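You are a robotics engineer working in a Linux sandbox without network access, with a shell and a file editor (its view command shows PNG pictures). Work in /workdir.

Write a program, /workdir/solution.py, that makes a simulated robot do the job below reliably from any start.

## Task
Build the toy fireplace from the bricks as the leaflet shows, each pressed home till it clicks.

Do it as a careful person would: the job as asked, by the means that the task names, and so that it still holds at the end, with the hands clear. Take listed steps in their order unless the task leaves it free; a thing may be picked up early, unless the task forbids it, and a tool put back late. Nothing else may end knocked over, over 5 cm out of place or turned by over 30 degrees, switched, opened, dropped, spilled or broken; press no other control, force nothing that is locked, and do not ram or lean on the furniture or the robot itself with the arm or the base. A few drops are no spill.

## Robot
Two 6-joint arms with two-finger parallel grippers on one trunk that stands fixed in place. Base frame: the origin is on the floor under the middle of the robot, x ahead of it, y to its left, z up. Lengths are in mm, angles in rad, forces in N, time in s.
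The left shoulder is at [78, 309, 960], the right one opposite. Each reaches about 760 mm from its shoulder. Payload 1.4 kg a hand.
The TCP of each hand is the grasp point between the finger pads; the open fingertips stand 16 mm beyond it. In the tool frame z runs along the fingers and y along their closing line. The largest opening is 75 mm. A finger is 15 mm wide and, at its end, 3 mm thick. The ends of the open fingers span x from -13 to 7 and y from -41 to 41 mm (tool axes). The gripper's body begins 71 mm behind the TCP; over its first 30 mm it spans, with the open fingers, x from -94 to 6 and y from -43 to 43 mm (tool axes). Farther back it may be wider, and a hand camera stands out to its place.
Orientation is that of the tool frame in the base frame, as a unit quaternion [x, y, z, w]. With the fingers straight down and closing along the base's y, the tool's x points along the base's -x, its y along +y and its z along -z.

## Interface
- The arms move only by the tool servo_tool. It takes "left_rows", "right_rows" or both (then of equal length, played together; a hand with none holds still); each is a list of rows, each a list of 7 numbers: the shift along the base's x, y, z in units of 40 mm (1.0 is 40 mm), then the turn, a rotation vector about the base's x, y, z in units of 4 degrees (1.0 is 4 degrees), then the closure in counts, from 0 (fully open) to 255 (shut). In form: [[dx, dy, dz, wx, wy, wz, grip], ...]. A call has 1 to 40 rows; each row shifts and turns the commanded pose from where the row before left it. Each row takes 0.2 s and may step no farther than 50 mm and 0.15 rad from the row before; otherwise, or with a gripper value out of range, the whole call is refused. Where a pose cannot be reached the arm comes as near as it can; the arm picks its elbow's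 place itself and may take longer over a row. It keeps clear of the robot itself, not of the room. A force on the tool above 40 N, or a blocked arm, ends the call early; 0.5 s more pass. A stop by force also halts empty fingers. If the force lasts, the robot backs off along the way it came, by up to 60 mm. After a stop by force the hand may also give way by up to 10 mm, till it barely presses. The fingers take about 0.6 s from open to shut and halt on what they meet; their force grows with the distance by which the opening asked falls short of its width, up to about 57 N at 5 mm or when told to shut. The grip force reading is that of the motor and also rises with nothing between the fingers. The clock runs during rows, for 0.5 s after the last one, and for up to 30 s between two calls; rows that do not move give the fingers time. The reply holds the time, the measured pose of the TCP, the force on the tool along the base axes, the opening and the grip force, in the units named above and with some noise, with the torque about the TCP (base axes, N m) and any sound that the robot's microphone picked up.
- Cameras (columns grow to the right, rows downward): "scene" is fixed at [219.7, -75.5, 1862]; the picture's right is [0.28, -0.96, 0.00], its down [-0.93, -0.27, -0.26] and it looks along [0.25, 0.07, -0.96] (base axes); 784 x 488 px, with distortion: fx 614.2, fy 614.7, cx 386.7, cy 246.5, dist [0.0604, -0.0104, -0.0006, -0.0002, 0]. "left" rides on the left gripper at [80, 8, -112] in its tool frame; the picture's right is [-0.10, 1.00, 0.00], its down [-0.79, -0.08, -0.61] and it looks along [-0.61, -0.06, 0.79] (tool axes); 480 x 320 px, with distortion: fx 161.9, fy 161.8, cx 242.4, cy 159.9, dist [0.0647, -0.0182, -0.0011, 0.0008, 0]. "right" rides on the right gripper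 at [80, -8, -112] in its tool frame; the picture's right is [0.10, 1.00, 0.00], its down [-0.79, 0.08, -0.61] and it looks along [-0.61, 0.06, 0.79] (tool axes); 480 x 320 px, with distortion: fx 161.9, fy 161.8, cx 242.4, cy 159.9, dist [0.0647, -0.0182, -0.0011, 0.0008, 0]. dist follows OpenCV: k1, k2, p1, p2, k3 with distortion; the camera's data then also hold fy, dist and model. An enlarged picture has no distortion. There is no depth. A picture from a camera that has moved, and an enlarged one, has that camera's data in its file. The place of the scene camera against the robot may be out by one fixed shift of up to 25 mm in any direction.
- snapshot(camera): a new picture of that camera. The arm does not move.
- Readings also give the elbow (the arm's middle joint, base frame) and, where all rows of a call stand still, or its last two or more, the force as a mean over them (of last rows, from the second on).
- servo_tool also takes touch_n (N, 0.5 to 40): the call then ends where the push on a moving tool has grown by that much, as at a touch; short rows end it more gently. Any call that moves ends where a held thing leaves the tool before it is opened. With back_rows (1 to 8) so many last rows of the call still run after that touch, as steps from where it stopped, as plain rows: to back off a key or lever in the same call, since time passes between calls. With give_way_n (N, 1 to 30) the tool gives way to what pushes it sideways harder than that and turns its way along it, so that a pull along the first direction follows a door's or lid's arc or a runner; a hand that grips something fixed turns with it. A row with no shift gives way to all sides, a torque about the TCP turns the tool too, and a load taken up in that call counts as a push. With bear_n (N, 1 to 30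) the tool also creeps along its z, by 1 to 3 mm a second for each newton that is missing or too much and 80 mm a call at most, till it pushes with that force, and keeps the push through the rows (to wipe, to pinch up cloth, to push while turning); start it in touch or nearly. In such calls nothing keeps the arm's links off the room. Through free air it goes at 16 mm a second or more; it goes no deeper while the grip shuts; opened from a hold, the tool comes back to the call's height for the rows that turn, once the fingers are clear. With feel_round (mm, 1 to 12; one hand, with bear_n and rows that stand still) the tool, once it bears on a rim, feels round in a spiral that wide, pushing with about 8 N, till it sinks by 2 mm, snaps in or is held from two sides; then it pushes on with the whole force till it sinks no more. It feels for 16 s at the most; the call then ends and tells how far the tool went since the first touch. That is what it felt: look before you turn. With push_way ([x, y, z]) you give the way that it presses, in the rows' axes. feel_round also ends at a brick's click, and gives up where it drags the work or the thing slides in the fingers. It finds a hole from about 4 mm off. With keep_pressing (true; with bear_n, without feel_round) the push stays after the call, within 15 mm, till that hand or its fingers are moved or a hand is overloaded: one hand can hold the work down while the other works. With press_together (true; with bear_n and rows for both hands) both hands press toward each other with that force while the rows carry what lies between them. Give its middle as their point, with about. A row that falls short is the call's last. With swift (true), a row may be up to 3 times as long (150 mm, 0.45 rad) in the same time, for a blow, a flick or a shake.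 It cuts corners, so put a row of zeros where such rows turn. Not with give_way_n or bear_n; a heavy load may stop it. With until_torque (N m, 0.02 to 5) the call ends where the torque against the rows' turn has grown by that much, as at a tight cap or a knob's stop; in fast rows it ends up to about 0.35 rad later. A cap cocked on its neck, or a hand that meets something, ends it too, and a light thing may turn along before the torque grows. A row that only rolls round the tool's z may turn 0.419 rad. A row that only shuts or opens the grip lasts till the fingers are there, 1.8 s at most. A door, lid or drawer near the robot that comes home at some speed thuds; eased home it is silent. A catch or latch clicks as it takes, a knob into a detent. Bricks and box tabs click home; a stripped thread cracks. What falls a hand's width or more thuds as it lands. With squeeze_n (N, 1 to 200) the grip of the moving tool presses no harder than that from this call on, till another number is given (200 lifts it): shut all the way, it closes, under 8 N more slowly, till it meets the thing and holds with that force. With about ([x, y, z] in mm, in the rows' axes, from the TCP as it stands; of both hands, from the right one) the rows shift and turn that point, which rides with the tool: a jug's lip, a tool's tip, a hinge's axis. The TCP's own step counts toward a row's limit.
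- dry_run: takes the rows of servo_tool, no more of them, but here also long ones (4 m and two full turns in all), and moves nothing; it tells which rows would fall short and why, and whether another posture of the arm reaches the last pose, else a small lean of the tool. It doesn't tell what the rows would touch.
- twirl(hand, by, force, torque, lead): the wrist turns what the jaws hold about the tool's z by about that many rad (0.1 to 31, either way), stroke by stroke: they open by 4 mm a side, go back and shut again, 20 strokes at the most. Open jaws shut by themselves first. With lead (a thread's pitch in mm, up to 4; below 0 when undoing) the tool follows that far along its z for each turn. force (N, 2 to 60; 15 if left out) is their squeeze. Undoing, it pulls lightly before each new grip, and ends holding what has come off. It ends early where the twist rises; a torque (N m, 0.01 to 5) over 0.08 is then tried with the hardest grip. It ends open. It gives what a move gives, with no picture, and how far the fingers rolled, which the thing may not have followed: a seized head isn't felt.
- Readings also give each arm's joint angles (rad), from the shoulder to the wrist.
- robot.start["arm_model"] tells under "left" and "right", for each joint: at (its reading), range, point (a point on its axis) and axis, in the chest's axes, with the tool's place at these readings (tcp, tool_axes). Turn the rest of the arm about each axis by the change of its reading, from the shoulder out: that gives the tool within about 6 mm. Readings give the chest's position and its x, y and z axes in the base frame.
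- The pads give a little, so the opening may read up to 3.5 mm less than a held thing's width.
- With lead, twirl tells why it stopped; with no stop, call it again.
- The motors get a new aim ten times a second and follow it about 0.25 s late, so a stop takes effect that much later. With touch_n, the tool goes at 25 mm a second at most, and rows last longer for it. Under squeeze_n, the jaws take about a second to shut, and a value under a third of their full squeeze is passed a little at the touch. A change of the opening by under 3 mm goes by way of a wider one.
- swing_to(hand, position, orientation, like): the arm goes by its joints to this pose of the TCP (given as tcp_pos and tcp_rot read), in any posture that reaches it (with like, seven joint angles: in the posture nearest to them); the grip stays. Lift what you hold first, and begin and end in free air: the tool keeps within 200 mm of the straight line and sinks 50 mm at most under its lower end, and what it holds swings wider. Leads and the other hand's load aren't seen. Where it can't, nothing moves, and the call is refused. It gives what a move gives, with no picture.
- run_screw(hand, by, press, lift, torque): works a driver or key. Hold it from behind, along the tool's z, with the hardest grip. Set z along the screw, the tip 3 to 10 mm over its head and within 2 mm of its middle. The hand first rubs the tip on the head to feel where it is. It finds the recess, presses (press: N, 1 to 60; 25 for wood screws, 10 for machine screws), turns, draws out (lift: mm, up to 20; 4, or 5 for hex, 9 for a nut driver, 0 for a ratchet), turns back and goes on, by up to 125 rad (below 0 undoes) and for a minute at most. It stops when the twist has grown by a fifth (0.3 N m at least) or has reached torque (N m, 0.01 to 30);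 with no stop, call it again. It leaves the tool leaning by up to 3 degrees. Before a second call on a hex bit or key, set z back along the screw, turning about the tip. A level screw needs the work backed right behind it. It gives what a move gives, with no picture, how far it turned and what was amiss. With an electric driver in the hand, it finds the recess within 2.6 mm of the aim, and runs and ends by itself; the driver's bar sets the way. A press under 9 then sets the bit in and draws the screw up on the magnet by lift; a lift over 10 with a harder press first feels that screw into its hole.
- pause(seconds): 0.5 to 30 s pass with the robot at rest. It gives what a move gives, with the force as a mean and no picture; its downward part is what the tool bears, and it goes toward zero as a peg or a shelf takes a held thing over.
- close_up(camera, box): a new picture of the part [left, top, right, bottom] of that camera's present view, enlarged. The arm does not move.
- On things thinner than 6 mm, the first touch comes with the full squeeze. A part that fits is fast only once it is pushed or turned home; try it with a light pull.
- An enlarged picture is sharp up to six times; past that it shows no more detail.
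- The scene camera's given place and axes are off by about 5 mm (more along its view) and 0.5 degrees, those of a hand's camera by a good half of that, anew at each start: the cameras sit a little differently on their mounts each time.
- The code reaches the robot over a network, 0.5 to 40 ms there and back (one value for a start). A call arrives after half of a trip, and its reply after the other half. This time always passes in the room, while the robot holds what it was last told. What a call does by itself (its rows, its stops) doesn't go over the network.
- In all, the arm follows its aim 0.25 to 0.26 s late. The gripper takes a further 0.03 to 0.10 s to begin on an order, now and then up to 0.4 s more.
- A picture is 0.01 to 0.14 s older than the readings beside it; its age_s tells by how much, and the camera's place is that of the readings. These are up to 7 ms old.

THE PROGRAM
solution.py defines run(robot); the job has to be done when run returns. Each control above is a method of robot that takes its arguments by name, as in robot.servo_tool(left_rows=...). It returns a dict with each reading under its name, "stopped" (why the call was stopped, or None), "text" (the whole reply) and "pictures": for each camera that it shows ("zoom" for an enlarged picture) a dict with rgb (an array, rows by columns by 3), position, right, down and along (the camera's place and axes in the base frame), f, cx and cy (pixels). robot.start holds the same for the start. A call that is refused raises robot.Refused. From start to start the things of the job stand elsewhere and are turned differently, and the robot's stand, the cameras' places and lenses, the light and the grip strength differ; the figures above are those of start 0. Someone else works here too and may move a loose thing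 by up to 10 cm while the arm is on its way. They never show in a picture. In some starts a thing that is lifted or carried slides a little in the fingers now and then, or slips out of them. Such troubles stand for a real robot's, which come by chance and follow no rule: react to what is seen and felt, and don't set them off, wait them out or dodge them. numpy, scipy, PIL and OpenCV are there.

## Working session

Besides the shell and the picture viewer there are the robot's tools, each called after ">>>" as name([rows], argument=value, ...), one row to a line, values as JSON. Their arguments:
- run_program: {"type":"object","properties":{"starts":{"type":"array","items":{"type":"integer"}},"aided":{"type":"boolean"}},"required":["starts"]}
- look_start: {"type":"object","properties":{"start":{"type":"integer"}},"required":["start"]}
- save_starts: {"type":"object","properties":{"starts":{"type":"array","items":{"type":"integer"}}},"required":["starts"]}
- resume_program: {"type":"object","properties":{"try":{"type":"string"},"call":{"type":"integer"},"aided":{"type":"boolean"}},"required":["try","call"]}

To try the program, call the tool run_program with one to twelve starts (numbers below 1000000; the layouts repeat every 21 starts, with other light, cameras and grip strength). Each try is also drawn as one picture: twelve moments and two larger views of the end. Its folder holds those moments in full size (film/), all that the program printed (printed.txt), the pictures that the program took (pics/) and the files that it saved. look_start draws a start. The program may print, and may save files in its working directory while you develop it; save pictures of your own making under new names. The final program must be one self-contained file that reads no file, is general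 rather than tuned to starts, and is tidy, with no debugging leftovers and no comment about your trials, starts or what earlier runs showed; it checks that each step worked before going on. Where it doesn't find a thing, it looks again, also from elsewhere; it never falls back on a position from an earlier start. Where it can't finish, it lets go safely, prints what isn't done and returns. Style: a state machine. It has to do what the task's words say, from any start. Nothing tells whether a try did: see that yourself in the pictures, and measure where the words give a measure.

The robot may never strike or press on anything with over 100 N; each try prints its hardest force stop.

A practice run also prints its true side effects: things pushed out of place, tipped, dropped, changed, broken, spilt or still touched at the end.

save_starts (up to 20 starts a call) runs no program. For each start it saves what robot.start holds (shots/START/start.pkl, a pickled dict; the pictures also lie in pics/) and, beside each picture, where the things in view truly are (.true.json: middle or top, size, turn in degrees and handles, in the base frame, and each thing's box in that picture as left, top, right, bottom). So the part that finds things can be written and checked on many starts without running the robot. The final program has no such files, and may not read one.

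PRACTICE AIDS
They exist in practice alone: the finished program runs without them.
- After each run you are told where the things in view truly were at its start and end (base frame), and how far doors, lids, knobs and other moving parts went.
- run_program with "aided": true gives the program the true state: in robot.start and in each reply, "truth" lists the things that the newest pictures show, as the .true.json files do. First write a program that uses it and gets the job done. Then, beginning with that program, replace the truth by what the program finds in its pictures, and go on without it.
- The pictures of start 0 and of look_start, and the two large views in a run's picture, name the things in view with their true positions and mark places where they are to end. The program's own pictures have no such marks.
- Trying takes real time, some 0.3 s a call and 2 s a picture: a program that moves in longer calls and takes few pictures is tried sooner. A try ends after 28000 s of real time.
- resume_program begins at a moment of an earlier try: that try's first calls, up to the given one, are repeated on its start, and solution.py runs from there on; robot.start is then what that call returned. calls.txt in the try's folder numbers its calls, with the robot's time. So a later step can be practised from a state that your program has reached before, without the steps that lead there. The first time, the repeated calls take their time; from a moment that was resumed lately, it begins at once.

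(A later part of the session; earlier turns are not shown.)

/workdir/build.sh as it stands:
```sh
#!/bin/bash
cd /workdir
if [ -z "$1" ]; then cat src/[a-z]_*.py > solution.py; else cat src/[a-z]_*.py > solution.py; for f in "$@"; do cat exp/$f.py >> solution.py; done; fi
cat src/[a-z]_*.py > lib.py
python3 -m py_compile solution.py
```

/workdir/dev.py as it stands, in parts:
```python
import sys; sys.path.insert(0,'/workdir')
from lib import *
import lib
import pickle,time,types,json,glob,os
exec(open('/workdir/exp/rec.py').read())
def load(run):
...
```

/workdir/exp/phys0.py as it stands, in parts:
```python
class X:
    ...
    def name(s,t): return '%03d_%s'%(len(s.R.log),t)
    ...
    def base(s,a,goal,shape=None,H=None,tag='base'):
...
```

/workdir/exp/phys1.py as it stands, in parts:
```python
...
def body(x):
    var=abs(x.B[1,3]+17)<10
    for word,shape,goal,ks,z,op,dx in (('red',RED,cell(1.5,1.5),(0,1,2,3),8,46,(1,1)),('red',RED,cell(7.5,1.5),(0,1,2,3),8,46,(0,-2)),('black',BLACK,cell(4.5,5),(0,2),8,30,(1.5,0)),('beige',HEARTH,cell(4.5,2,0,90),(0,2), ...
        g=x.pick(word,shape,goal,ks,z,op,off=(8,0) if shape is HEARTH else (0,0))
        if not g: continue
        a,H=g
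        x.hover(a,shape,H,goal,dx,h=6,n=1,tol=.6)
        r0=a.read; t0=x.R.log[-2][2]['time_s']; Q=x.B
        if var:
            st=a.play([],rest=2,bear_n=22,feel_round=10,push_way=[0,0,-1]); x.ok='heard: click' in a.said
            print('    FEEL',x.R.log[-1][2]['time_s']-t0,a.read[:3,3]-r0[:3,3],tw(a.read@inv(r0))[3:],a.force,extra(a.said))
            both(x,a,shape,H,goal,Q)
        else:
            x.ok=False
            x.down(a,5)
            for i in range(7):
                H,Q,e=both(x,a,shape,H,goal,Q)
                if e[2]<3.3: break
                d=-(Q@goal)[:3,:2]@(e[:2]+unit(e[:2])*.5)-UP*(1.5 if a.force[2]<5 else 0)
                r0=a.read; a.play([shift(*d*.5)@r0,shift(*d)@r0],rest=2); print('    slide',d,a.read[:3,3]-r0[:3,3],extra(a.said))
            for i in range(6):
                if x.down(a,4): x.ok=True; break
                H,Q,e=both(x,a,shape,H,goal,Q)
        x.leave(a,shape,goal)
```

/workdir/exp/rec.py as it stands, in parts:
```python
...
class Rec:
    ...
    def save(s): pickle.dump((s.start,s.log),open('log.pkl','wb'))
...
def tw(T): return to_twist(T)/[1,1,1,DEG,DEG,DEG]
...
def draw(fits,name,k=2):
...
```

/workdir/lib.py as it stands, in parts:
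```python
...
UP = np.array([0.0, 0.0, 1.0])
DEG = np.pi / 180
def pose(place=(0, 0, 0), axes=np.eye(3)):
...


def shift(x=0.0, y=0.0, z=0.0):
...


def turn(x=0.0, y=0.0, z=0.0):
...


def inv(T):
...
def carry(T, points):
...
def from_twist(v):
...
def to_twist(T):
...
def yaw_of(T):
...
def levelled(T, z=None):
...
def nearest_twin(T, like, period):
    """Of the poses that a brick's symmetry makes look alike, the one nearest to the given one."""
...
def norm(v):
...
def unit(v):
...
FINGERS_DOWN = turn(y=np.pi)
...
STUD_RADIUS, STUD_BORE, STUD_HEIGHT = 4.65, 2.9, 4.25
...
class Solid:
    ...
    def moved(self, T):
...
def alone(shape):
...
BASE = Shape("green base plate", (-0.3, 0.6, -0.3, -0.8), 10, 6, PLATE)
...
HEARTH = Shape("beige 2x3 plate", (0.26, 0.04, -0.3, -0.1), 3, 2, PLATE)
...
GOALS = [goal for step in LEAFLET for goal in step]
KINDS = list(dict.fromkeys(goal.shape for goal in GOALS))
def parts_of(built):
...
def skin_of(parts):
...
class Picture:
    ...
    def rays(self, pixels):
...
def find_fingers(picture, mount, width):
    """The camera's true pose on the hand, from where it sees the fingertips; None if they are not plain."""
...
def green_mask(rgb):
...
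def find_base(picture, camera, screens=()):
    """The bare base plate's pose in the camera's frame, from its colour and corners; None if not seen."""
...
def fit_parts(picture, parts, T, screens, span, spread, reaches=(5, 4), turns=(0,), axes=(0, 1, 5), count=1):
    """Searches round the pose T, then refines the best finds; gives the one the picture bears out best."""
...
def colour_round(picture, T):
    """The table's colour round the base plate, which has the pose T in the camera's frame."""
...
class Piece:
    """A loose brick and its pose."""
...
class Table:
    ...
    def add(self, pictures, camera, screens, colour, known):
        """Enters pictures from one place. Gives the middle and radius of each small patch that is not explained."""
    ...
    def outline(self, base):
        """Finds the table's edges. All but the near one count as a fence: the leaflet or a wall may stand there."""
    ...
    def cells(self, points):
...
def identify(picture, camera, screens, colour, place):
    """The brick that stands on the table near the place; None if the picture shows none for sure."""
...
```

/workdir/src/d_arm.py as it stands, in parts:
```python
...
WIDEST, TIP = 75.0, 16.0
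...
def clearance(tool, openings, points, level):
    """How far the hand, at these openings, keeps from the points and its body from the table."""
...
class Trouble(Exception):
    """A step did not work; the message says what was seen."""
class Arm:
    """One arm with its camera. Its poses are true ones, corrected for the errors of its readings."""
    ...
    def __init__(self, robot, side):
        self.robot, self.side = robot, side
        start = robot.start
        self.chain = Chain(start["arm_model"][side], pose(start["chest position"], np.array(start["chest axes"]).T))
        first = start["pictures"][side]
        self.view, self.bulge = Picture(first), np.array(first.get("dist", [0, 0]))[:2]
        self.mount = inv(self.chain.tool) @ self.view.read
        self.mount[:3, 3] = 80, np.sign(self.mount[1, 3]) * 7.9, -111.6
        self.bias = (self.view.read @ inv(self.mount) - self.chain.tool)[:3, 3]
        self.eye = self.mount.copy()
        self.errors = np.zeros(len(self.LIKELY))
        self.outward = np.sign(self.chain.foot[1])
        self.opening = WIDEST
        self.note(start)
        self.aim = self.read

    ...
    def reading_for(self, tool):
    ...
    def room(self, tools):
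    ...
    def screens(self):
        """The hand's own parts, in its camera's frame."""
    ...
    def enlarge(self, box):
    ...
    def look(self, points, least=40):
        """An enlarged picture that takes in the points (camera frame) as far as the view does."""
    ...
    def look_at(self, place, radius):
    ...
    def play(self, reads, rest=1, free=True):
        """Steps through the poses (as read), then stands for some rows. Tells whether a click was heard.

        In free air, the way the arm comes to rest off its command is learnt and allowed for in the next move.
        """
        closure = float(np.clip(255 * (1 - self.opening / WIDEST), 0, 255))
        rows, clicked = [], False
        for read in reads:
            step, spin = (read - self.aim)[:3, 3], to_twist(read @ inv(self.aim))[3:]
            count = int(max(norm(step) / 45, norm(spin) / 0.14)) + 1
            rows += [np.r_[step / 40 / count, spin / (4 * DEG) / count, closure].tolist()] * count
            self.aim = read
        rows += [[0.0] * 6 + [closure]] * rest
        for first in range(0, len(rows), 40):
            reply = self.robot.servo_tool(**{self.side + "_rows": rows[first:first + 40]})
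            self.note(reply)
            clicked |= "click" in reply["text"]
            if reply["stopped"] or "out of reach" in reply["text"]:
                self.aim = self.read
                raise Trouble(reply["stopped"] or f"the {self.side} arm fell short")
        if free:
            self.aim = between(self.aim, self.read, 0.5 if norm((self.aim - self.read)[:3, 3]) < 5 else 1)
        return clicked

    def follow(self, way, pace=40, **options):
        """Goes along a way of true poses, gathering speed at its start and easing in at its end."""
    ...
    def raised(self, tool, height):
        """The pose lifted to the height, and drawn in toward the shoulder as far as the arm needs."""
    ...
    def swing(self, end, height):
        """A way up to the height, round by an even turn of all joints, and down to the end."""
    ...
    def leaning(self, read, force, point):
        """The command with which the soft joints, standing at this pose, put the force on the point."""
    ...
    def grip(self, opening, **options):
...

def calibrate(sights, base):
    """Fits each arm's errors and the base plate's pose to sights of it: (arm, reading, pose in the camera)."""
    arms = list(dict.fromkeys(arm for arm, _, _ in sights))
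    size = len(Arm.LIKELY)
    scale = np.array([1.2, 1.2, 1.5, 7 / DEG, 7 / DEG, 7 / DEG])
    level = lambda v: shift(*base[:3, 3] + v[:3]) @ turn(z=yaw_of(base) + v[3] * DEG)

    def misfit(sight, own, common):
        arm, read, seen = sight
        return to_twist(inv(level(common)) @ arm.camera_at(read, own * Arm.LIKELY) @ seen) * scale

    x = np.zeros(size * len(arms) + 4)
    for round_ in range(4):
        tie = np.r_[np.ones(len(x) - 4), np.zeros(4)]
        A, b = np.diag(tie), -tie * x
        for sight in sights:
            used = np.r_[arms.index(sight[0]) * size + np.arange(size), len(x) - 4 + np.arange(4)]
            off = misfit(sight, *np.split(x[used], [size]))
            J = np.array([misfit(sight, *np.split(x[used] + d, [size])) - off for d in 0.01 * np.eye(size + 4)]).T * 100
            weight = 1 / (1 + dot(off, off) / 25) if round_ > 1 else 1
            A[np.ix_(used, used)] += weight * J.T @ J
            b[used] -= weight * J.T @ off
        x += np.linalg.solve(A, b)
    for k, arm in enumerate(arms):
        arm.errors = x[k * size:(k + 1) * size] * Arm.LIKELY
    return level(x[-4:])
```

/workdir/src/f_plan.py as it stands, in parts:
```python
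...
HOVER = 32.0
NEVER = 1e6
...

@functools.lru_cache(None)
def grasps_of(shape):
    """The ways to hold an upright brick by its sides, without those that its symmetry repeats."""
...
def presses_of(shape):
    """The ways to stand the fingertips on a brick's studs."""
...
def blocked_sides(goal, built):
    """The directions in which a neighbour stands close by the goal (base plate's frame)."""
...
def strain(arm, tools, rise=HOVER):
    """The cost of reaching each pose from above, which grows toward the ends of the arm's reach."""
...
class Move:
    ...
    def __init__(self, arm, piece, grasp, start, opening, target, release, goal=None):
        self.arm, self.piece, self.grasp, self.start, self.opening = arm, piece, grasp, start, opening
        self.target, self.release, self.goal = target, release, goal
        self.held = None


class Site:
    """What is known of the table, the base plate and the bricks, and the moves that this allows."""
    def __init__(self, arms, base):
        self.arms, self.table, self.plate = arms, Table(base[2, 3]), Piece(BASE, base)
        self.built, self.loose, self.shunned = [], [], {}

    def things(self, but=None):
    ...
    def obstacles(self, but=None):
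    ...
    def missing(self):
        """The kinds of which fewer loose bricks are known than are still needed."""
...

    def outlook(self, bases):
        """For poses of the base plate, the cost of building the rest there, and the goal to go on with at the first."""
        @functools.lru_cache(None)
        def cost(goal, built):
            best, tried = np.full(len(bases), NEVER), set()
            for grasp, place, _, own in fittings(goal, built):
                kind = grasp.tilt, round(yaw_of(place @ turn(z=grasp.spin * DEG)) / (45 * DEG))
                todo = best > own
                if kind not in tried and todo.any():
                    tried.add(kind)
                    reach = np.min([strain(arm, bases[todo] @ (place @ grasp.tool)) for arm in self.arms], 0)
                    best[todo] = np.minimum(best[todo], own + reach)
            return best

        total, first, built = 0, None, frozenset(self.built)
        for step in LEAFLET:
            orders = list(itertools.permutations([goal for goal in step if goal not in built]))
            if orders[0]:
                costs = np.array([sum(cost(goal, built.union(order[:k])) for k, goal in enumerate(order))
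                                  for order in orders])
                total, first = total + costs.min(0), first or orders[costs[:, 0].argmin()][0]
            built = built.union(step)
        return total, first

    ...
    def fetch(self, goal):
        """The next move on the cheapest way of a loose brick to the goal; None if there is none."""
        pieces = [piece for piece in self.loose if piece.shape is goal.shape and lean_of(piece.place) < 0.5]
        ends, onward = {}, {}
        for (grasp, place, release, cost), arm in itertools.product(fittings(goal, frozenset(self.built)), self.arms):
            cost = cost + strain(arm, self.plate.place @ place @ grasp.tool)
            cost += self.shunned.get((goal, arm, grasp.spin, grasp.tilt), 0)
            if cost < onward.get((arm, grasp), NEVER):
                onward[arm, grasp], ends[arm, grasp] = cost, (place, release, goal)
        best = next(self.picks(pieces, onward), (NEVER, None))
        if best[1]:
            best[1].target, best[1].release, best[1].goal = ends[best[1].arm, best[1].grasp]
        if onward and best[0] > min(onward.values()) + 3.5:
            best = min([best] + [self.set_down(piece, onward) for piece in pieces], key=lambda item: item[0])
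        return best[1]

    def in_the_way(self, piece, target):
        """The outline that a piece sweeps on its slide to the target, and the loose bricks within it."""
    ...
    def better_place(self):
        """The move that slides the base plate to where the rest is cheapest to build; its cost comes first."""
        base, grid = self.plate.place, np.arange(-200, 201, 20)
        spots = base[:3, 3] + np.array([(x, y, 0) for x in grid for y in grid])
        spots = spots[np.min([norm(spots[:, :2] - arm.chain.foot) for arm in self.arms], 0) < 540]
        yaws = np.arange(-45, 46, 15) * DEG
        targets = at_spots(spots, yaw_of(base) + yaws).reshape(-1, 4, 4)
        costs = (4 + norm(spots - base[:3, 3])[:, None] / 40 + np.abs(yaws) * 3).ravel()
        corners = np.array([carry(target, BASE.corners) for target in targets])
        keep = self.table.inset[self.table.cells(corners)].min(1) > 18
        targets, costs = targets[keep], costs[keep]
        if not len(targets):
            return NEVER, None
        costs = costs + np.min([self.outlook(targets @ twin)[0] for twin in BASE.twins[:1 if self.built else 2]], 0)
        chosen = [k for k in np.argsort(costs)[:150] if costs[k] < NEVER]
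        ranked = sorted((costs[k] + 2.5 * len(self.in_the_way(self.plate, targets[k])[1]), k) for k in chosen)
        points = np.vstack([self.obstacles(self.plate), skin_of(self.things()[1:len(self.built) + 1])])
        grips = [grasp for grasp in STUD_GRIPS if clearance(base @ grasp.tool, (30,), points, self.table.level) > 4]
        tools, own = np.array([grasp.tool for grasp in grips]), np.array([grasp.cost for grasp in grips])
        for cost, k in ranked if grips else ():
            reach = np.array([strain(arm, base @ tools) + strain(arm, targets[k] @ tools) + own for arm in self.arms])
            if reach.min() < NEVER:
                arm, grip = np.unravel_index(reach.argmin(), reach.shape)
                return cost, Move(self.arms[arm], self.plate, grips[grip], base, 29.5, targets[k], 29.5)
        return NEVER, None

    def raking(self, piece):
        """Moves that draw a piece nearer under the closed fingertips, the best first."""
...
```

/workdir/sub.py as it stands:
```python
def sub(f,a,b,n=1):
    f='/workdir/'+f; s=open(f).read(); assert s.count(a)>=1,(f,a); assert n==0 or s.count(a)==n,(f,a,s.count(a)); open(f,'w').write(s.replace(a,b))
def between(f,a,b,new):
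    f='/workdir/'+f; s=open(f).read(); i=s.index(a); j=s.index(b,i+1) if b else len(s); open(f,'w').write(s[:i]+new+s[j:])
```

```bash
cd /workdir && cat > src/g_builder.py <<'EOF'


# ---------------------------------------------------------------- the state machine

State = enum.Enum("State", "FIND_PLATE CALIBRATE SURVEY CHOOSE SEARCH RAKE DRAG PICK SET_DOWN PLACE "
                           "CHECK PRESS INSPECT RECOVER WITHDRAW DONE")

LOOKING = 46.0
LIGHT_PUSH = 4.0
PATIENCE = 14


class Builder:
    """Each state is the method of the same name; it does its step, checks it, and names the next state."""

    def __init__(self, robot):
        self.arms = [Arm(robot, side) for side in ("right", "left")]
        self.dice = np.random.default_rng(0)
        self.out = set(self.arms)
        self.site = self.base = self.move = None
        self.setbacks, self.finished = 0, False

    def run(self):
        state = State.FIND_PLATE
        while state is not State.DONE:
            try:
                state = getattr(self, state.name.lower())()
            except Trouble as trouble:
                print(f"{state.name}: {trouble}")
                self.setbacks += 1
                state = State.RECOVER if self.setbacks <= PATIENCE else State.WITHDRAW

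    # ------------------------------------------------------------ moving about

    def travel(self, arm, end):
        """Takes an arm to a pose, high enough to clear all things. The other arm makes room first."""
        for other in self.out - {arm}:
            self.park(other)
        self.out.add(arm)
        self.cruise(arm, end)

    def park(self, arm):
        self.cruise(arm, shift(230, arm.outward * 450, arm.chain.shoulder[1]) @ turn(z=0.6 * arm.outward) @ FINGERS_DOWN)
        self.out.discard(arm)

    def cruise(self, arm, end):
        if self.site is None:
            return arm.follow(arm.swing(end, min(arm.tool[2, 3], end[2, 3])))
        load = self.move if self.move and self.move.arm is arm and self.move.holding else None
        points, level, options = self.site.obstacles(load and load.piece), self.site.table.level, []

        def berth(tool):
            gap = clearance(tool, (arm.width, arm.opening), points, level)
            return min(gap, load.piece.shape.hull.gap(carry(inv(tool @ load.held), points)).min()) if load else gap

        wanted = min(berth(arm.tool) - 1, berth(end) - 1, 15)
        for height in level + np.array([65, 90, 120, 150, 180, 220, 270]):
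            way = arm.swing(end, height)
            options.append((min(map(berth, way)), way))
            if options[-1][0] >= wanted:
                break
        return arm.follow(max(options, key=lambda option: option[0])[1])

    def lookouts(self, arm):
        for out, side, rise, tilt in ((420, -160, 90, 24), (420, 160, 90, 24), (230, 160, 75, 8), (230, -160, 75, 8)):
            x, y = arm.chain.foot + (out, side * arm.outward)
            yield shift(x, y, arm.chain.shoulder[1] + rise) @ turn(y=-tilt * DEG) @ FINGERS_DOWN

    def vantage(self, arm, place, roll=0.0, heights=(100, 200)):
        """A pose from which the arm's camera sees the place past the fingers; None if it reaches none."""
        facing = turn(z=np.arctan2(*(place[:2] - arm.chain.foot)[::-1]))
        points = self.site.obstacles() if self.site else np.zeros((0, 3))
        for lean, tilt, across, height in self.dice.uniform((-0.2, -0.1, -0.5, heights[0]),
                                                            (0.2, 0.6, 0.5, heights[1]), (600, 4)):
            tool = facing @ turn(x=lean, y=-tilt) @ turn(z=roll) @ FINGERS_DOWN
            camera = tool @ arm.mount
            ray = camera[:3, :3] @ (across, -0.45, 1)
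            tool[:3, 3] = place - camera[:3, 3] + ray * (height + camera[2, 3]) / ray[2]
            if (280 < tool[0, 3] < place[0] + 30 and norm(ray[:2]) < -1.1 * ray[2] and arm.room(tool) > 0.1
                    and clearance(tool, (WIDEST,), points, place[2]) > 18):
                return tool
        return None

    def stand_over(self, place, heights):
        """Brings a camera, the nearer one if it can, to where it sees the place well."""
        for arm in sorted(self.arms, key=lambda arm: norm(place[:2] - arm.chain.foot) - 80 * (arm in self.out)):
            tool = self.vantage(arm, place, self.dice.uniform(-0.8, 0.8), heights)
            if tool is not None:
                self.travel(arm, tool)
                return arm
        return None

    def let_go(self, rise):
        move, arm = self.move, self.move.arm
        for extra in (0, 3, 6):
            arm.grip(move.release + extra, free=False)
            if arm.width > move.release - 2:
                move.holding = False
                return arm.follow([shift(z=8) @ arm.tool, arm.raised(arm.tool, arm.tool[2, 3] + rise)], pace=15)
        raise Trouble("the fingers do not open")

    # ------------------------------------------------------------ looking

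    def spot_plate(self, arm):
        """The base plate's pose, wherever the arm's camera now sees it; else None."""
        picture = arm.enlarge(np.r_[0, 0, arm.view.size])
        stats = cv2.connectedComponentsWithStats(green_mask(picture.rgb))[2][1:]
        for x, y, w, h, area in stats[np.argsort(-stats[:, cv2.CC_STAT_AREA])[:2]]:
            if area > 300:
                near = arm.look(picture.rays(list(itertools.product((x - 8, x + w + 8), (y - 8, y + h + 8)))))
                seen = find_base(near, arm.camera, arm.screens())
                if seen is not None:
                    return levelled(arm.camera @ seen)
        return None

    def scan(self, arm):
        """Looks over the table from where the arm is: strikes off bricks that are gone and enters new ones."""
        site, (w, h) = self.site, arm.view.size
        pictures = [arm.enlarge((left, 0, left + 0.53 * w, 0.53 * h)) for left in (0, 0.47 * w)]
        patches = site.table.add(pictures, arm.camera, arm.screens(), arm.table_colour, site.things())
        site.loose = [piece for piece in site.loose if not site.table.bare[site.table.cells(piece.middle)]]
        for middle, radius in patches:
            ray = middle - arm.camera[:3, 3]
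            if norm(ray[:2]) < -1.3 * ray[2] and radius < 90:
                picture = arm.look_at(middle, radius + 28)
                known = [shape.hull.moved(inv(arm.camera) @ place) for shape, place in site.things()]
                site.enter(identify(picture, arm.camera, arm.screens() + known, arm.table_colour, middle), middle)

    def sight(self, span):
        """Takes a close look at the piece of the move, which lies on the table, and corrects its pose."""
        move, arm, site = self.move, self.move.arm, self.site
        shape = move.piece.shape
        picture = arm.look_at(carry(move.start, shape.middle), shape.radius + span + 5)
        fit = fit_parts(picture, parts_of(site.built) if shape is BASE else alone(shape), inv(arm.camera) @ move.start,
                        arm.screens(), span, (5, 5, 3, 0.01, 0.01, 0.1), turns=np.array([-0.2, 0, 0.2]) * span / shape.radius)
        if fit.quality < 0.55:
            site.lose(move.piece)
            raise Trouble(f"the {shape.name} is not where it was")
        move.start = arm.camera @ fit.T
        move.piece.place = move.start = levelled(move.start)

    def gauge(self, place, span=3.0):
        """Measures the piece of the move, expected at this pose, against its goal: the twist by which it is off."""
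        move, arm, site = self.move, self.move.arm, self.site
        shape, parts = move.piece.shape, parts_of(site.built)
        around = shape.radius + 14 + span
        ring = np.array([(around, 0, 0), (-around, 0, 0), (0, around, 0), (0, -around, 0)])
        foot = carry(self.base, move.target[:3, 3] * (1, 1, 0))
        picture = arm.look(carry(inv(arm.camera), np.vstack([carry(place, shape.middle) + ring, foot + ring])))
        view = inv(arm.camera)
        model = fit_parts(picture, parts, view @ self.base, arm.screens() + [shape.hull.moved(view @ place)],
                          span, (5, 5, 5, 0.02, 0.02, 0.05))
        if model.quality < 0.55:
            site.lose(site.plate)
            raise Trouble("the base plate is not where it was")
        walls = [solid.moved(model.T @ at) for kind, at in parts[1:] for solid in kind.solids]
        piece = fit_parts(picture, alone(shape), view @ place, arm.screens() + walls, span, (3, 3, 3, 0.03, 0.03, 0.03))
        if piece.quality < 0.5:
            raise Trouble(f"the {shape.name} is not seen where it should be")
        self.base, move.held = arm.camera @ model.T, arm.eye @ piece.T
        site.plate.place = levelled(self.base, site.table.level)
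        return to_twist(shift(*-move.target[:3, 3]) @ inv(model.T) @ piece.T @ pose(axes=move.target[:3, :3].T))

    def look_in_hand(self):
        move, arm, shape = self.move, self.move.arm, self.move.piece.shape
        if abs(arm.width + 1.2 - move.grasp.width) > 3:
            raise Trouble(f"the fingers stand {arm.width:.0f} mm apart, which does not fit the {shape.name}")
        picture = arm.look_at(carry(arm.tool @ move.held, shape.middle), shape.radius + 10)
        fit = fit_parts(picture, alone(shape), inv(arm.eye) @ move.held, arm.screens(), 4, (3, 3, 3, 0.03, 0.03, 0.03))
        if fit.quality < 0.5:
            raise Trouble(f"the {shape.name} does not sit right in the fingers")
        move.held = arm.eye @ fit.T

    # ------------------------------------------------------------ handling

    def reach_for_piece(self):
        """Brings the open hand down to its grasp of the move's piece, looking at it on the way."""
        move, arm = self.move, self.move.arm
        arm.opening = move.opening
        self.travel(arm, shift(z=HOVER) @ move.start @ move.grasp.tool)
        self.sight(9)
        above = move.piece.shape.height + STUD_HEIGHT + 4 - carry(move.grasp.tool, UP * TIP)[2]
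        for rise, tolerance in ((above, 1.5), (0, 1.0)):
            for _ in range(3):
                arm.follow([shift(z=rise) @ move.start @ move.grasp.tool], pace=8)
                self.sight(3)
                if norm((shift(z=rise) @ move.start @ move.grasp.tool - arm.tool)[:3, 3]) < tolerance:
                    break
        move.held = inv(arm.tool) @ move.start
        if norm((inv(move.held) - move.grasp.tool)[:3, 3]) > 3:
            raise Trouble(f"the fingers do not get down beside the {move.piece.shape.name}")

    def over_goal(self, offset):
        """The hand's pose that brings the piece to its goal, but for an offset (base plate's axes)."""
        return self.base @ shift(*offset) @ self.move.target @ inv(self.move.held)

    def line_up(self, offset, tolerance):
        arm = self.move.arm
        for _ in range(4):
            arm.follow([self.over_goal(offset)], pace=6)
            off = self.gauge(arm.tool @ self.move.held)
            if norm(off[:2] - offset[:2]) < tolerance and abs(off[2] - offset[2]) < 1.5:
                break

    def bear(self, steps):
        """Pushes on the piece. A step is its offset from the goal, its yaw, the force, and where that acts."""
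        move, arm = self.move, self.move.arm
        reads = []
        for offset, yaw, force, point in steps:
            stand = self.over_goal(offset) @ move.held @ turn(z=yaw) @ inv(move.held)
            point = carry(move.held, np.asarray(point, float) @ move.target[:3, :3])
            reads.append(arm.leaning(arm.reading_for(stand), self.base[:3, :3] @ force, point))
        move.clicked |= arm.play(reads, rest=2, free=False)

    def seat(self, push):
        """Slides the piece, which stands over its studs, into its place and pushes it home. Tells if it sank."""
        move, arm, shape = self.move, self.move.arm, self.move.piece.shape
        centre, top = np.zeros(3), UP * STUD_HEIGHT
        off = self.gauge(arm.tool @ move.held) * (1, 1, 0, 0, 0, 0)
        for _ in range(3):
            self.bear([(off[:3] + top, 0, -UP * force, centre) for force in (LIGHT_PUSH / 2, LIGHT_PUSH)])
            off = self.gauge(arm.tool @ move.held) * (1, 1, 0, 0, 0, 0)
            way = -unit(off[:3])
            steps = [(top, (-1) ** k * 0.5 / shape.radius, LIGHT_PUSH * (share * way - UP), centre)
                     for k, share in enumerate((0.1, 0.2, 0.3, 0.4, 0.5, 0.6, 0.6, 0.3))]
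            self.bear(steps + [(top, 0, -UP * LIGHT_PUSH, centre)])
            off = self.gauge(arm.tool @ move.held)
            if not push:
                return True
            self.bear([(centre, 0, -UP * force, centre) for force in np.linspace(LIGHT_PUSH, push, 6)])
            off = self.gauge(arm.tool @ move.held)
            if off[2] < 2.5 and not move.clicked:
                self.bear([(centre, 0, -UP * push, reach * np.array([np.cos(k), np.sin(k), 0]))
                           for k, reach in enumerate(np.r_[np.linspace(3, 12, 13), 0])])
                off = self.gauge(arm.tool @ move.held)
            if move.clicked or off[2] < 2.5:
                self.bear([(centre, 0, -UP * force, centre) for force in (push / 2, LIGHT_PUSH, 0)])
                return True
            off *= (1, 1, 0, 0, 0, 0)
        self.bear([(off[:3] + top, 0, centre, centre)])
        return False

    # ------------------------------------------------------------ the states

    def find_plate(self):
        for arm in self.arms:
            arm.opening = LOOKING
        for arm in self.arms:
            for tool in self.lookouts(arm):
                self.travel(arm, tool)
                self.base = self.spot_plate(arm)
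                if self.base is not None:
                    return State.CALIBRATE
        raise Trouble("the base plate is nowhere to be seen")

    def calibrate(self):
        """Learns the errors of each arm's readings by looking at the base plate from several sides."""
        sights = []
        for arm in sorted(self.arms, key=lambda arm: arm not in self.out):
            eyes, colours = [], []
            for roll in np.linspace(-1.5, 1.5, 6):
                tool = self.vantage(arm, self.base[:3, 3], roll)
                if tool is None:
                    continue
                self.travel(arm, tool)
                picture = arm.look_at(self.base[:3, 3], 135)
                seen = find_base(picture, arm.camera, arm.screens())
                if seen is not None:
                    sights.append((arm, arm.read, nearest_twin(seen, inv(arm.camera) @ self.base, BASE.period)))
                    colours.append(colour_round(picture, seen))
                if len(eyes) < 3:
                    eye = find_fingers(arm.look(carry(inv(arm.mount), [(6, 0, 8)])), arm.mount, arm.width)
                    eyes += [] if eye is None else [to_twist(inv(arm.mount) @ eye)]
            if not eyes or len(colours) < 3:
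                raise Trouble(f"the {arm.side} camera saw too little to be calibrated")
            arm.eye, arm.table_colour = arm.mount @ from_twist(np.median(eyes, 0)), np.median(colours, 0)
        self.base, misfits = fit_errors(sights, self.base)
        if np.sum(misfits > 6) > 1:
            raise Trouble("the sights of the base plate do not agree")
        return State.SURVEY

    def survey(self):
        self.site = self.site or Site(self.arms, self.base)
        for arm in sorted(self.arms, key=lambda arm: arm not in self.out):
            for tool in self.lookouts(arm):
                self.travel(arm, tool)
                self.scan(arm)
        self.site.table.outline(self.site.plate.place)
        return State.CHOOSE

    def search(self):
        """Takes a closer look where something was lost or not made out; if nothing is left, at the whole table."""
        site = self.site
        while site.doubts and site.missing():
            arm = self.stand_over(site.doubts.pop(), (130, 190))
            if arm:
                doubts = list(site.doubts)
                self.scan(arm)
                site.doubts = [place for place in site.doubts if any(place is old for old in doubts)]
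        if not site.missing():
            return State.CHOOSE
        self.setbacks += 4
        if self.setbacks > PATIENCE:
            raise Trouble("not found: " + ", ".join(kind.name for kind in site.missing()))
        return State.SURVEY

    def choose(self):
        site, self.move = self.site, None
        if len(site.built) == len(GOALS):
            return State.INSPECT
        if site.missing():
            return State.SEARCH
        self.move = site.next_move()
        self.base = site.plate.place
        if self.move is None:
            raise Trouble("no way is found to go on")
        return State.DRAG if self.move.piece is site.plate else State.PICK if self.move.grasp.width else State.RAKE

    def pick(self):
        move, arm = self.move, self.move.arm
        self.reach_for_piece()
        arm.grip(0, free=False)
        move.holding = True
        arm.follow([shift(z=HOVER) @ arm.tool], pace=15)
        self.look_in_hand()
        return State.PLACE if move.goal else State.SET_DOWN

    def set_down(self):
        move, arm = self.move, self.move.arm
        self.travel(arm, shift(z=HOVER) @ move.target @ inv(move.held))
        self.look_in_hand()
        arm.follow([shift(z=-0.5) @ move.target @ inv(move.held)], pace=8, free=False)
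        move.piece.place = move.start = move.target
        self.let_go(HOVER)
        self.sight(6)
        return State.CHOOSE

    def drag(self):
        """Slides the base plate by two of its studs."""
        move, arm = self.move, self.move.arm
        self.reach_for_piece()
        arm.grip(0, free=False)
        if abs(arm.width - move.grasp.width) > 4:
            raise Trouble("the fingers did not get hold of the base plate's studs")
        arm.follow([between(move.start, levelled(move.target, move.start[2, 3]), t) @ inv(move.held)
                    for t in np.linspace(0.1, 1, 10)], pace=8, free=False)
        move.piece.place = move.start = levelled(arm.tool @ move.held)
        self.let_go(HOVER)
        self.sight(7)
        return State.CHOOSE

    def rake(self):
        """Draws a piece that is too far off to be grasped nearer with the closed fingertips."""
        raise Trouble("rake")

    def place(self):
        move, arm, built = self.move, self.move.arm, frozenset(self.site.built)
        shy = -1.5 * blocked_sides(move.goal, built).sum(0)
        self.travel(arm, self.over_goal(shy + UP * headroom(move.goal, built)))
        self.look_in_hand()
        self.gauge(arm.tool @ move.held, 6)
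        self.line_up(shy + UP * (STUD_HEIGHT + 6), 3)
        for _ in range(3):
            self.line_up(shy / 3 + UP * (STUD_HEIGHT + 2), 0.8)
            if self.seat(0 if move.piece.shape is HEARTH else 26):
                move.piece.place = self.base @ move.target
                self.let_go(headroom(move.goal, built) + 10)
                return State.CHECK
        raise Trouble(f"the {move.piece.shape.name} does not go onto its studs")

    def check(self):
        move, site = self.move, self.site
        off = self.gauge(self.base @ shift(z=0 if move.clicked else 2) @ move.target, 5)
        if move.clicked and norm(off[:3]) < 3:
            site.loose.remove(move.piece)
            site.built.append(move.goal)
            self.setbacks = 0
            return State.CHOOSE
        if move.presses > 2:
            raise Trouble(f"the {move.piece.shape.name} does not click")
        move.piece.place = move.arm.tool @ move.held
        return State.PRESS

    def press(self):
        """Pushes a piece that stands in its place home with the fingertips on its studs."""
        move = self.move
        move.presses += 1
        move.arm, grasp = self.site.pressing(move)
        arm, rise = move.arm, headroom(move.goal, frozenset(self.site.built))
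        arm.opening = grasp.width
        self.travel(arm, shift(z=rise) @ move.piece.place @ grasp.tool)
        for height in (4, 0):
            self.gauge(move.piece.place, 5)
            move.piece.place = arm.tool @ move.held
            arm.follow([shift(z=height) @ levelled(move.piece.place) @ grasp.tool], pace=6, free=height > 0)
        move.held = inv(arm.tool) @ move.piece.place
        self.seat(26)
        arm.follow([shift(z=rise) @ arm.tool], pace=15)
        return State.CHECK

    def inspect(self):
        self.finished = True
        return State.WITHDRAW

    def recover(self):
        move = self.move
        if self.site is None:
            return State.FIND_PLATE
        if move is None:
            return State.CHOOSE
        move.piece.failures += 1
        if move.holding and move.goal and abs(move.arm.width - move.grasp.width) < 4:
            move.arm.follow([move.arm.raised(move.arm.tool, move.arm.tool[2, 3] + HOVER)], pace=15)
            move.goal, move.target = None, move.start
            return State.SET_DOWN
        if move.holding:
            move.piece.place = move.arm.tool @ move.held
            self.site.lose(move.piece)
        self.let_go(HOVER)
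        return State.CHOOSE

    def withdraw(self):
        """Lets go, takes the hands out of the way, and tells what is not done."""
        try:
            if self.move:
                self.let_go(HOVER)
            for arm in list(self.out):
                self.park(arm)
        except Trouble as trouble:
            print(f"The hands could not be cleared: {trouble}")
        left = [goal.shape.name for goal in GOALS if not self.site or goal not in self.site.built]
        print("The fireplace is built." if self.finished else "Not done: " + (", ".join(left) or "the last check"))
        return State.DONE


def run(robot):
    Builder(robot).run()
EOF
python3 - <<'EOF'
import sys; sys.path.insert(0,'/workdir')
from sub import *
sub('src/d_arm.py','def calibrate(sights, base):','def fit_errors(sights, base):')
sub('src/d_arm.py','''        A, b = np.diag(tie), -tie * x
''','''        A, b, misfits = np.diag(tie), -tie * x, []
''')
sub('src/d_arm.py','''            b[used] -= weight * J.T @ off
''','''            b[used] -= weight * J.T @ off
            misfits.append(norm(off))
''')
sub('src/d_arm.py','return level(x[-4:])','return level(x[-4:]), np.array(misfits)')
sub('src/d_arm.py','        self.opening = WIDEST\n','        self.opening, self.table_colour = WIDEST, None\n')
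sub('src/d_arm.py','''            reply = self.robot.servo_tool(**{self.side + "_rows": rows[first:first + 40]})
''','''            try:
                reply = self.robot.servo_tool(**{self.side + "_rows": rows[first:first + 40]})
            except self.robot.Refused as refusal:
                self.aim = self.read
                raise Trouble(str(refusal)) from None
''')
sub('src/f_plan.py','        self.held = None\n','        self.held, self.holding, self.clicked, self.presses = None, False, False, 0\n')
sub('src/f_plan.py','self.built, self.loose, self.shunned = [], [], {}','self.built, self.loose, self.doubts, self.shunned = [], [], [], {}')
sub('src/f_plan.py','''    def outlook(self, bases):''','''    def enter(self, piece, place):
        """Notes what was made out at a place where something lies: a piece, or None."""
        self.doubts = [doubt for doubt in self.doubts if norm(doubt - place) > 25] + [place] * (piece is None)
        if piece:
            apart = lambda other: other.shape.hull.gap(carry(inv(other.place) @ piece.place, piece.shape.skin)).min() > -2
            self.loose = list(filter(apart, self.loose)) + [piece]

    def lose(self, piece):
        if piece in self.loose:
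            self.loose.remove(piece)
        self.doubts.append(np.r_[piece.middle[:2], self.table.level])

    def outlook(self, bases):''')
sub('src/f_plan.py','''@functools.lru_cache(None)
def fittings(''','''def headroom(goal, built):
    """How high over its goal a brick is clear of all that is built."""
    top = max(place[2, 3] + shape.height for shape, place in parts_of(built)) + STUD_HEIGHT
    return top + 14 - goal.place[2, 3]


@functools.lru_cache(None)
def fittings(''')
sub('src/f_plan.py','''strain(arm, bases[todo] @ (place @ grasp.tool)) for arm in self.arms], 0)''','''strain(arm, bases[todo] @ (place @ grasp.tool), headroom(goal, built))
                                    for arm in self.arms], 0)''')
sub('src/f_plan.py','''strain(arm, self.plate.place @ place @ grasp.tool)''','''strain(arm, self.plate.place @ place @ grasp.tool, headroom(goal, self.built))''')
sub('src/f_plan.py','base, 29.5, targets[k], 29.5)','base, 28.2, targets[k], 29.0)')
open('/workdir/src/f_plan.py','a').write('''
    def pressing(self, move):
        """The arm, and the pose of its fingertips on the piece, with which to push it home."""
        points, options = skin_of(parts_of(self.built)), []
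        for arm, grasp in itertools.product(self.arms, presses_of(move.goal.shape)):
            tool = self.plate.place @ move.target @ grasp.tool
            cost = strain(arm, tool, headroom(move.goal, self.built)) + grasp.cost + 2 * (arm is not move.arm)
            if cost < NEVER and clearance(move.target @ grasp.tool, (grasp.width,), points, 0) > 2:
                options.append((cost + 0.3 * norm(to_twist(inv(arm.tool) @ tool)[3:]), arm, grasp))
        if not options:
            raise Trouble(f"no fingertip gets onto the {move.goal.shape.name}")
        return min(options, key=lambda option: option[0])[1:]

    def cleared(self, slide):
        """The slide if its way is free, else a move that takes a brick out of its way."""
        swept, blockers = self.in_the_way(slide.piece, slide.target)
        return self.set_down(blockers[0], keep_out=swept)[1] if blockers else slide

    def next_move(self):
        """What to do next toward the leaflet's next brick; None if nothing helps."""
        if not self.built:
            ways = self.plate.place @ BASE.twins
            self.plate.place = ways[np.argmin(self.outlook(ways)[0] - ways[:, 0, 1])]
        (cost,), goal = self.outlook(self.plate.place[None])
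        if cost > (NEVER if self.built else 18):
            better, slide = self.better_place()
            move = self.cleared(slide) if better < cost else None
            if move:
                return move
        rakes = (self.cleared(rake) for piece in self.loose if piece.shape is goal.shape for rake in self.raking(piece)[:3])
        return self.fetch(goal) or next(filter(None, rakes), None)
''')
EOF
./build.sh && cat > tmp/pl2.py <<'EOF'
import sys; sys.path.insert(0,'/workdir')
from dev import *
for s in map(int,sys.argv[1:]):
    A,B,V,st=survey(f'012_start{s}')
    site=Site(list(A.values()),B); top,ps=pickle.load(open(f'/workdir/tmp/site{s}.pkl','rb'))
    site.table.top=top; site.table.outline(B); site.loose=[Piece(KINDS[k],p) for k,p in ps]
    print('=====',s,tw(B),[k.name for k in site.missing()],site.outlook(B@BASE.twins)[0])
    for i in range(60):
        if len(site.built)==19: break
        t=time.time(); m=site.next_move()
        if m is None:
            g=site.outlook(site.plate.place[None])[1]; print('  NONE',g.shape.name,[p.middle for p in site.loose if p.shape is g.shape]); site.built.append(g); continue
        kind='drag' if m.piece is site.plate else 'place' if m.goal else 'relay' if m.grasp.width else 'rake'
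        print('  %-5s %-20s %-5s spin %d tilt %d'%(kind,m.piece.shape.name,m.arm.side,m.grasp.spin,m.grasp.tilt),carry(m.grasp.tool,UP*TIP),m.start[:2,3].round(),'' if m.goal else tw(m.target)[[0,1,5]].round(),'%.1fs'%(time.time()-t))
        if m.goal: site.loose.remove(m.piece); site.built.append(m.goal)
        else: m.piece.place=m.target
        if kind=='drag': print('     ->',site.outlook(m.target@BASE.twins)[0])
EOF
export OMP_NUM_THREADS=1 OPENBLAS_NUM_THREADS=1; (python3 tmp/pl2.py 3 > tmp/o1.txt 2>&1 & python3 tmp/pl2.py 16 > tmp/o2.txt 2>&1; wait); cat tmp/o1.txt tmp/o2.txt
```

```text
===== 3 [ 500.23 -120.66  739.79    0.      0.     95.98] [] [2.21 6.48]
  place black 1x4 brick      right spin 0 tilt 0 [0.  0.  7.5] [ 399. -236.]  0.5s
  rake  black 1x4 brick      left  spin 0 tilt 0 [ 3.43 -2.07 23.45] [694.  83.] [632. 133.  12.] 0.6s
  relay black 1x4 brick      left  spin 0 tilt 30 [ 0.  0. 11.] [632. 133.] [400.  80. -30.] 0.3s
  place black 1x4 brick      right spin 0 tilt 0 [0.  0.  7.5] [400.  80.]  0.2s
  place orange sloped brick  right spin 0 tilt 0 [0.  0.  7.5] [ 364. -548.]  0.2s
  place beige 2x3 plate      right spin 90 tilt 10 [0.   0.   4.22] [ 494. -555.]  0.2s
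  relay beige 2x3 plate      left  spin 0 tilt 20 [0.   0.   5.39] [564. 105.] [400.  80. -30.] 0.4s
  place beige 2x3 plate      right spin 0 tilt 0 [0. 0. 3.] [400.  80.]  0.2s
  place red 2x2 brick        right spin 0 tilt 0 [0.  0.  7.5] [ 418. -432.]  0.2s
  relay red 2x2 brick        left  spin 0 tilt 0 [0.  0.  7.5] [488. 165.] [400.  60.  15.] 0.8s
  place red 2x2 brick        right spin 0 tilt 10 [0.   0.   8.72] [400.  60.]  0.2s
  relay red 2x2 brick        left  spin 0 tilt -10 [0.   0.   8.72] [575. 211.] [400.  60.  60.] 0.6s
  place red 2x2 brick        right spin 0 tilt 0 [0.  0.  7.5] [400.  60.]  0.2s
  relay red 2x2 brick        left  spin 0 tilt 10 [0.   0.   8.72] [561. 295.] [400.  60.  60.] 0.4s
  place red 2x2 brick        right spin 0 tilt 0 [0.  0.  7.5] [400.  60.]  0.2s
  place white 1x2 brick      right spin 90 tilt 0 [0.  0.  7.5] [ 392. -163.]  0.3s
  place white arch           right spin 0 tilt 0 [0.  0.  7.5] [ 534. -321.]  0.2s
  place white 1x2 brick      right spin 90 tilt 0 [0.  3.5 7.5] [405. -93.]  0.1s
  relay brown 2x4 plate      left  spin 0 tilt 0 [0. 0. 3.] [468. 242.] [400.  80. -30.] 0.5s
  place brown 2x4 plate      right spin 0 tilt 0 [0. 0. 3.] [400.  80.]  0.1s
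  relay brown 2x4 plate      right spin 0 tilt 40 [0.  0.  7.5] [609. -45.] [ 540. -280.   60.] 0.3s
  place brown 2x4 plate      right spin 0 tilt 0 [0. 0. 3.] [ 540. -280.]  0.1s
  place grey sloped brick    right spin 0 tilt 0 [0.  0.  7.5] [ 524. -393.]  0.2s
  place grey sloped brick    right spin 0 tilt 0 [0.  0.  7.5] [ 409. -368.]  0.1s
  place yellow round brick   right spin 0 tilt 0 [-1.5  0.   7.5] [ 445. -314.]  0.3s
  place yellow round brick   right spin 0 tilt 0 [-1.5  0.   7.5] [439.  -4.]  0.3s
  rake  grey 2x2 brick       right spin 0 tilt 0 [ 3.98  0.44 23.45] [ 658. -148.] [ 615. -159.    8.] 0.8s
  rake  grey 2x2 brick       right spin 0 tilt 0 [ 3.98  0.44 23.45] [ 615. -159.] [ 588. -195.    8.] 1.0s
  place grey 2x2 brick       right spin 0 tilt 20 [-6.    0.    9.89] [ 588. -195.]  0.1s
===== 16 [673.52 -97.75 738.06   0.     0.    77.46] ['white arch'] [19000000. 19000000.]
  relay beige 2x3 plate      right spin 0 tilt 0 [0. 0. 3.] [ 481. -108.] [440.  20. 120.] 4.4s
  drag  green base plate     right spin 90 tilt 30 [ 64.  -32.   10.5] [674. -98.] [ 514. -138.  -73.] 4.3s
     -> [1000008.31       2.67]
  place black 1x4 brick      right spin 0 tilt 10 [0.   0.   8.72] [491. -27.]  0.4s
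  place black 1x4 brick      right spin 0 tilt 10 [0.   0.   8.72] [ 548. -283.]  0.2s
  rake  orange sloped brick  right spin 0 tilt 0 [-7.31  3.94 23.45] [ 672. -260.] [ 627. -263.  -75.] 0.7s
  rake  orange sloped brick  right spin 0 tilt 0 [-7.31  3.94 23.45] [ 627. -263.] [ 582. -267.  -75.] 0.7s
  place orange sloped brick  right spin 0 tilt 10 [0.   0.   8.72] [ 582. -267.]  0.2s
  place beige 2x3 plate      right spin 0 tilt 0 [0. 0. 3.] [440.  20.]  0.2s
  place beige 2x3 plate      right spin 0 tilt 0 [0. 0. 3.] [ 461. -248.]  0.1s
  relay red 2x2 brick        left  spin 0 tilt 20 [0.   0.   9.89] [609. 212.] [440.   0.  60.] 0.6s
  place red 2x2 brick        right spin 0 tilt 0 [0.  0.  7.5] [440.   0.]  0.2s
  place red 2x2 brick        left  spin 0 tilt 30 [ 0.  0. 11.] [635. 284.]  0.5s
  relay red 2x2 brick        left  spin 0 tilt 40 [ 0.  0. 12.] [628.  68.] [440.   0.  15.] 0.4s
  place red 2x2 brick        right spin 0 tilt 0 [0.  0.  7.5] [440.   0.]  0.2s
  rake  red 2x2 brick        right spin 0 tilt 0 [ 2.3  -3.27 23.45] [ 735. -402.] [ 644. -388.   46.] 0.5s
  relay red 2x2 brick        right spin 0 tilt 30 [ 0.  0. 11.] [ 644. -388.] [ 560. -280.    0.] 0.3s
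  place red 2x2 brick        right spin 0 tilt 0 [0.  0.  7.5] [ 560. -280.]  0.2s
  place white 1x2 brick      right spin 90 tilt 0 [0.  0.  7.5] [ 479. -382.]  0.2s
  NONE white arch []
  relay white 1x2 brick      left  spin 0 tilt 0 [0.  0.  7.5] [452. 241.] [460.   0.  45.] 0.4s
  place white 1x2 brick      right spin 90 tilt 0 [0.  3.5 7.5] [460.   0.]  0.1s
  relay brown 2x4 plate      left  spin 0 tilt 10 [0.   0.   4.22] [510.  85.] [460.  20. -60.] 0.3s
  place brown 2x4 plate      right spin 0 tilt 0 [0. 0. 3.] [460.  20.]  0.1s
  relay brown 2x4 plate      left  spin 0 tilt 10 [0.   0.   4.22] [534. 297.] [460.  20. -60.] 0.2s
  place brown 2x4 plate      right spin 0 tilt 0 [0. 0. 3.] [460.  20.]  0.1s
  place grey sloped brick    right spin 180 tilt 0 [0.  0.  7.5] [ 469. -468.]  0.2s
  place grey sloped brick    right spin 180 tilt 10 [0.   0.   8.72] [ 543. -494.]  0.1s
  place yellow round brick   right spin 0 tilt -20 [-1.5   0.    9.89] [552. -13.]  0.3s
  place grey 2x2 brick       right spin 0 tilt 0 [0.  0.  7.5] [ 578. -384.]  0.2s
  relay yellow round brick   left  spin 0 tilt 20 [-1.5   0.    9.89] [575. 145.] [460.   0.   0.] 0.4s
  place yellow round brick   right spin 0 tilt 0 [-1.5  0.   7.5] [460.   0.]  0.2s
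```

```bash
cd /workdir && python3 - <<'EOF'
import sys; sys.path.insert(0,'/workdir')
from sub import *
sub('src/g_builder.py','''        raise Trouble("rake")
''','''        move, arm = self.move, self.move.arm
        pull = (move.target - move.start)[:3, 3]
        arm.opening = 0
        self.travel(arm, shift(z=20) @ move.start @ move.grasp.tool)
        self.sight(9)
        arm.follow([shift(z=5) @ move.start @ move.grasp.tool], pace=8)
        self.sight(3)
        stands = [shift(*pull * t) @ move.start @ move.grasp.tool for t in np.linspace(0, 1, int(norm(pull) / 4))]
        arm.play([arm.leaning(arm.reading_for(stand), -3 * UP, TIP * UP) for stand in stands[:1] * 3 + stands], free=False)
        move.piece.place = move.start = shift(*pull) @ move.start
        arm.follow([shift(z=HOVER) @ stands[-1]], pace=15)
        self.sight(12)
        return State.CHOOSE
''')
EOF
cat > exp/dbg.py <<'EOF'
import traceback,builtins
LOG=open('log.txt','w'); CFG=dict(limit=19,calls=1600)
def say(*a): builtins.print(*a,file=LOG,flush=True)
def print(*a): say('!!',*a); builtins.print(*a)
def f1(v,n=1): return '['+' '.join('%.*f'%(n,x) for x in np.ravel(v))+']'
FITS=[]
_fit_parts=fit_parts
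def fit_parts(*a,**k):
    f=_fit_parts(*a,**k); FITS.append(f); return f
def hook(cls,name,after,always=False):
    old=getattr(cls,name)
    def new(self,*a,**k):
        r=None
        try:
            r=old(self,*a,**k); return r
        finally:
            try: after(self,r,*a,**k)
            except Stop: raise
            except Exception: say('hook',traceback.format_exc())
    setattr(cls,name,new)
class Stop(Exception): pass
def N(): return len(REC.log)
def shot(tag,n):
    fs=[f for f in FITS[-n:] if f.outline.picture is FITS[-1].outline.picture]; del FITS[:]
    draw(fs,'%04d_%s'%(N(),tag),1.5); return f1([f.quality for f in fs],2)
def a_state(name):
    def f(b,r):
        m=b.move; del FITS[:]
        say('%d %s -> %s'%(N(),name.upper(),r and r.name))
        if name=='choose' and m: say('=====',len(b.site.built),m.piece.shape.name,m.arm.side,'spin',m.grasp.spin,'tilt',m.grasp.tilt,f1(carry(m.grasp.tool,UP*TIP)),f1(tw(m.start)[[0,1,5]],0),'GOAL' if m.goal else f1(tw(m.target)[[0,1,5]],0))
        if name=='calibrate': say('  base',f1(tw(b.base)))
        if name in('survey','search') and b.site: say('  loose',len(b.site.loose),'missing',[k.name for k in b.site.missing()],'doubts',[f1(d[:2],0) for d in b.site.doubts])
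        if name=='choose' and b.site: SNAP.append((N(),snapshot(b)))
        if name=='check' and r is State.CHOOSE and len(b.site.built)>=CFG['limit'] and CFG['limit']<19: raise Stop
        if N()>CFG['calls']: raise Stop
    return f
SNAP=[]
def snapshot(b):
    s=b.site
    return dict(arms={a.side:(a.errors,a.eye,a.table_colour,a.opening) for a in b.arms},top=np.packbits(s.table.top),level=s.table.level,plate=s.plate.place,built=[GOALS.index(g) for g in s.built],loose=[(KINDS.index(p.shape),p.place) for p in s.loose])
for s_ in State:
    if s_.name!='DONE': hook(Builder,s_.name.lower(),a_state(s_.name.lower()))
hook(Builder,'sight',lambda b,r,*a,**k: say('   ',N(),'sight',shot('sight',1),f1(tw(inv(b.move.start)@b.move.arm.tool@inv(b.move.grasp.tool))),'z %.1f'%(b.move.start[2,3]-b.site.table.level)))
hook(Builder,'gauge',lambda b,r,*a,**k: say('   ',N(),'gauge',shot('gauge',2),r is not None and f1(r/[1,1,1,DEG,DEG,DEG],2),'F',f1(b.move.arm.force,0),'plate',f1(tw(b.base)[[0,1,2]]),'%.1f'%(yaw_of(b.base)/DEG),'H',f1(tw(b.move.grasp.tool@b.move.held)),'CLICK'*b.move.clicked))
hook(Builder,'look_in_hand',lambda b,r,*a,**k: say('   ',N(),'hand',shot('hand',1) if FITS else '',f1(tw(b.move.grasp.tool@b.move.held)),'w',b.move.arm.width))
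def a_play(a,r,*x,**k):
    e=extra(REC.log[-1][2]['text'])
    if e and e!=['heard: click']: say('    play',N(),a.side,e)
hook(Arm,'play',a_play)
_identify=identify
def identify(p,cam,sc,col,place,*a,**k):
    r=_identify(p,cam,sc,col,place,*a,**k); say('    ',N(),'id',f1(place[:2],0),r and (r.shape.name,f1(tw(r.place)[[0,1,2,5]]))); IDS.append((N(),cam,[(s.corners,s.planes) for s in sc],col,place)); return r
IDS=[]
def run(robot):
    global REC
    REC=Rec(robot); b=Builder(REC); t=time.time()
    try: b.run()
    except Stop: pass
    except Exception: print(traceback.format_exc()[-900:])
    finally:
        REC.save(); pickle.dump((SNAP,IDS),open('snap.pkl','wb'))
        print('built',b.site and len(b.site.built),'calls',N(),'real %.0f'%(time.time()-t))
EOF
echo "CFG['limit']=6; CFG['calls']=500" > exp/cfg.py; ./build.sh rec dbg cfg
```

```text
(no output)
```

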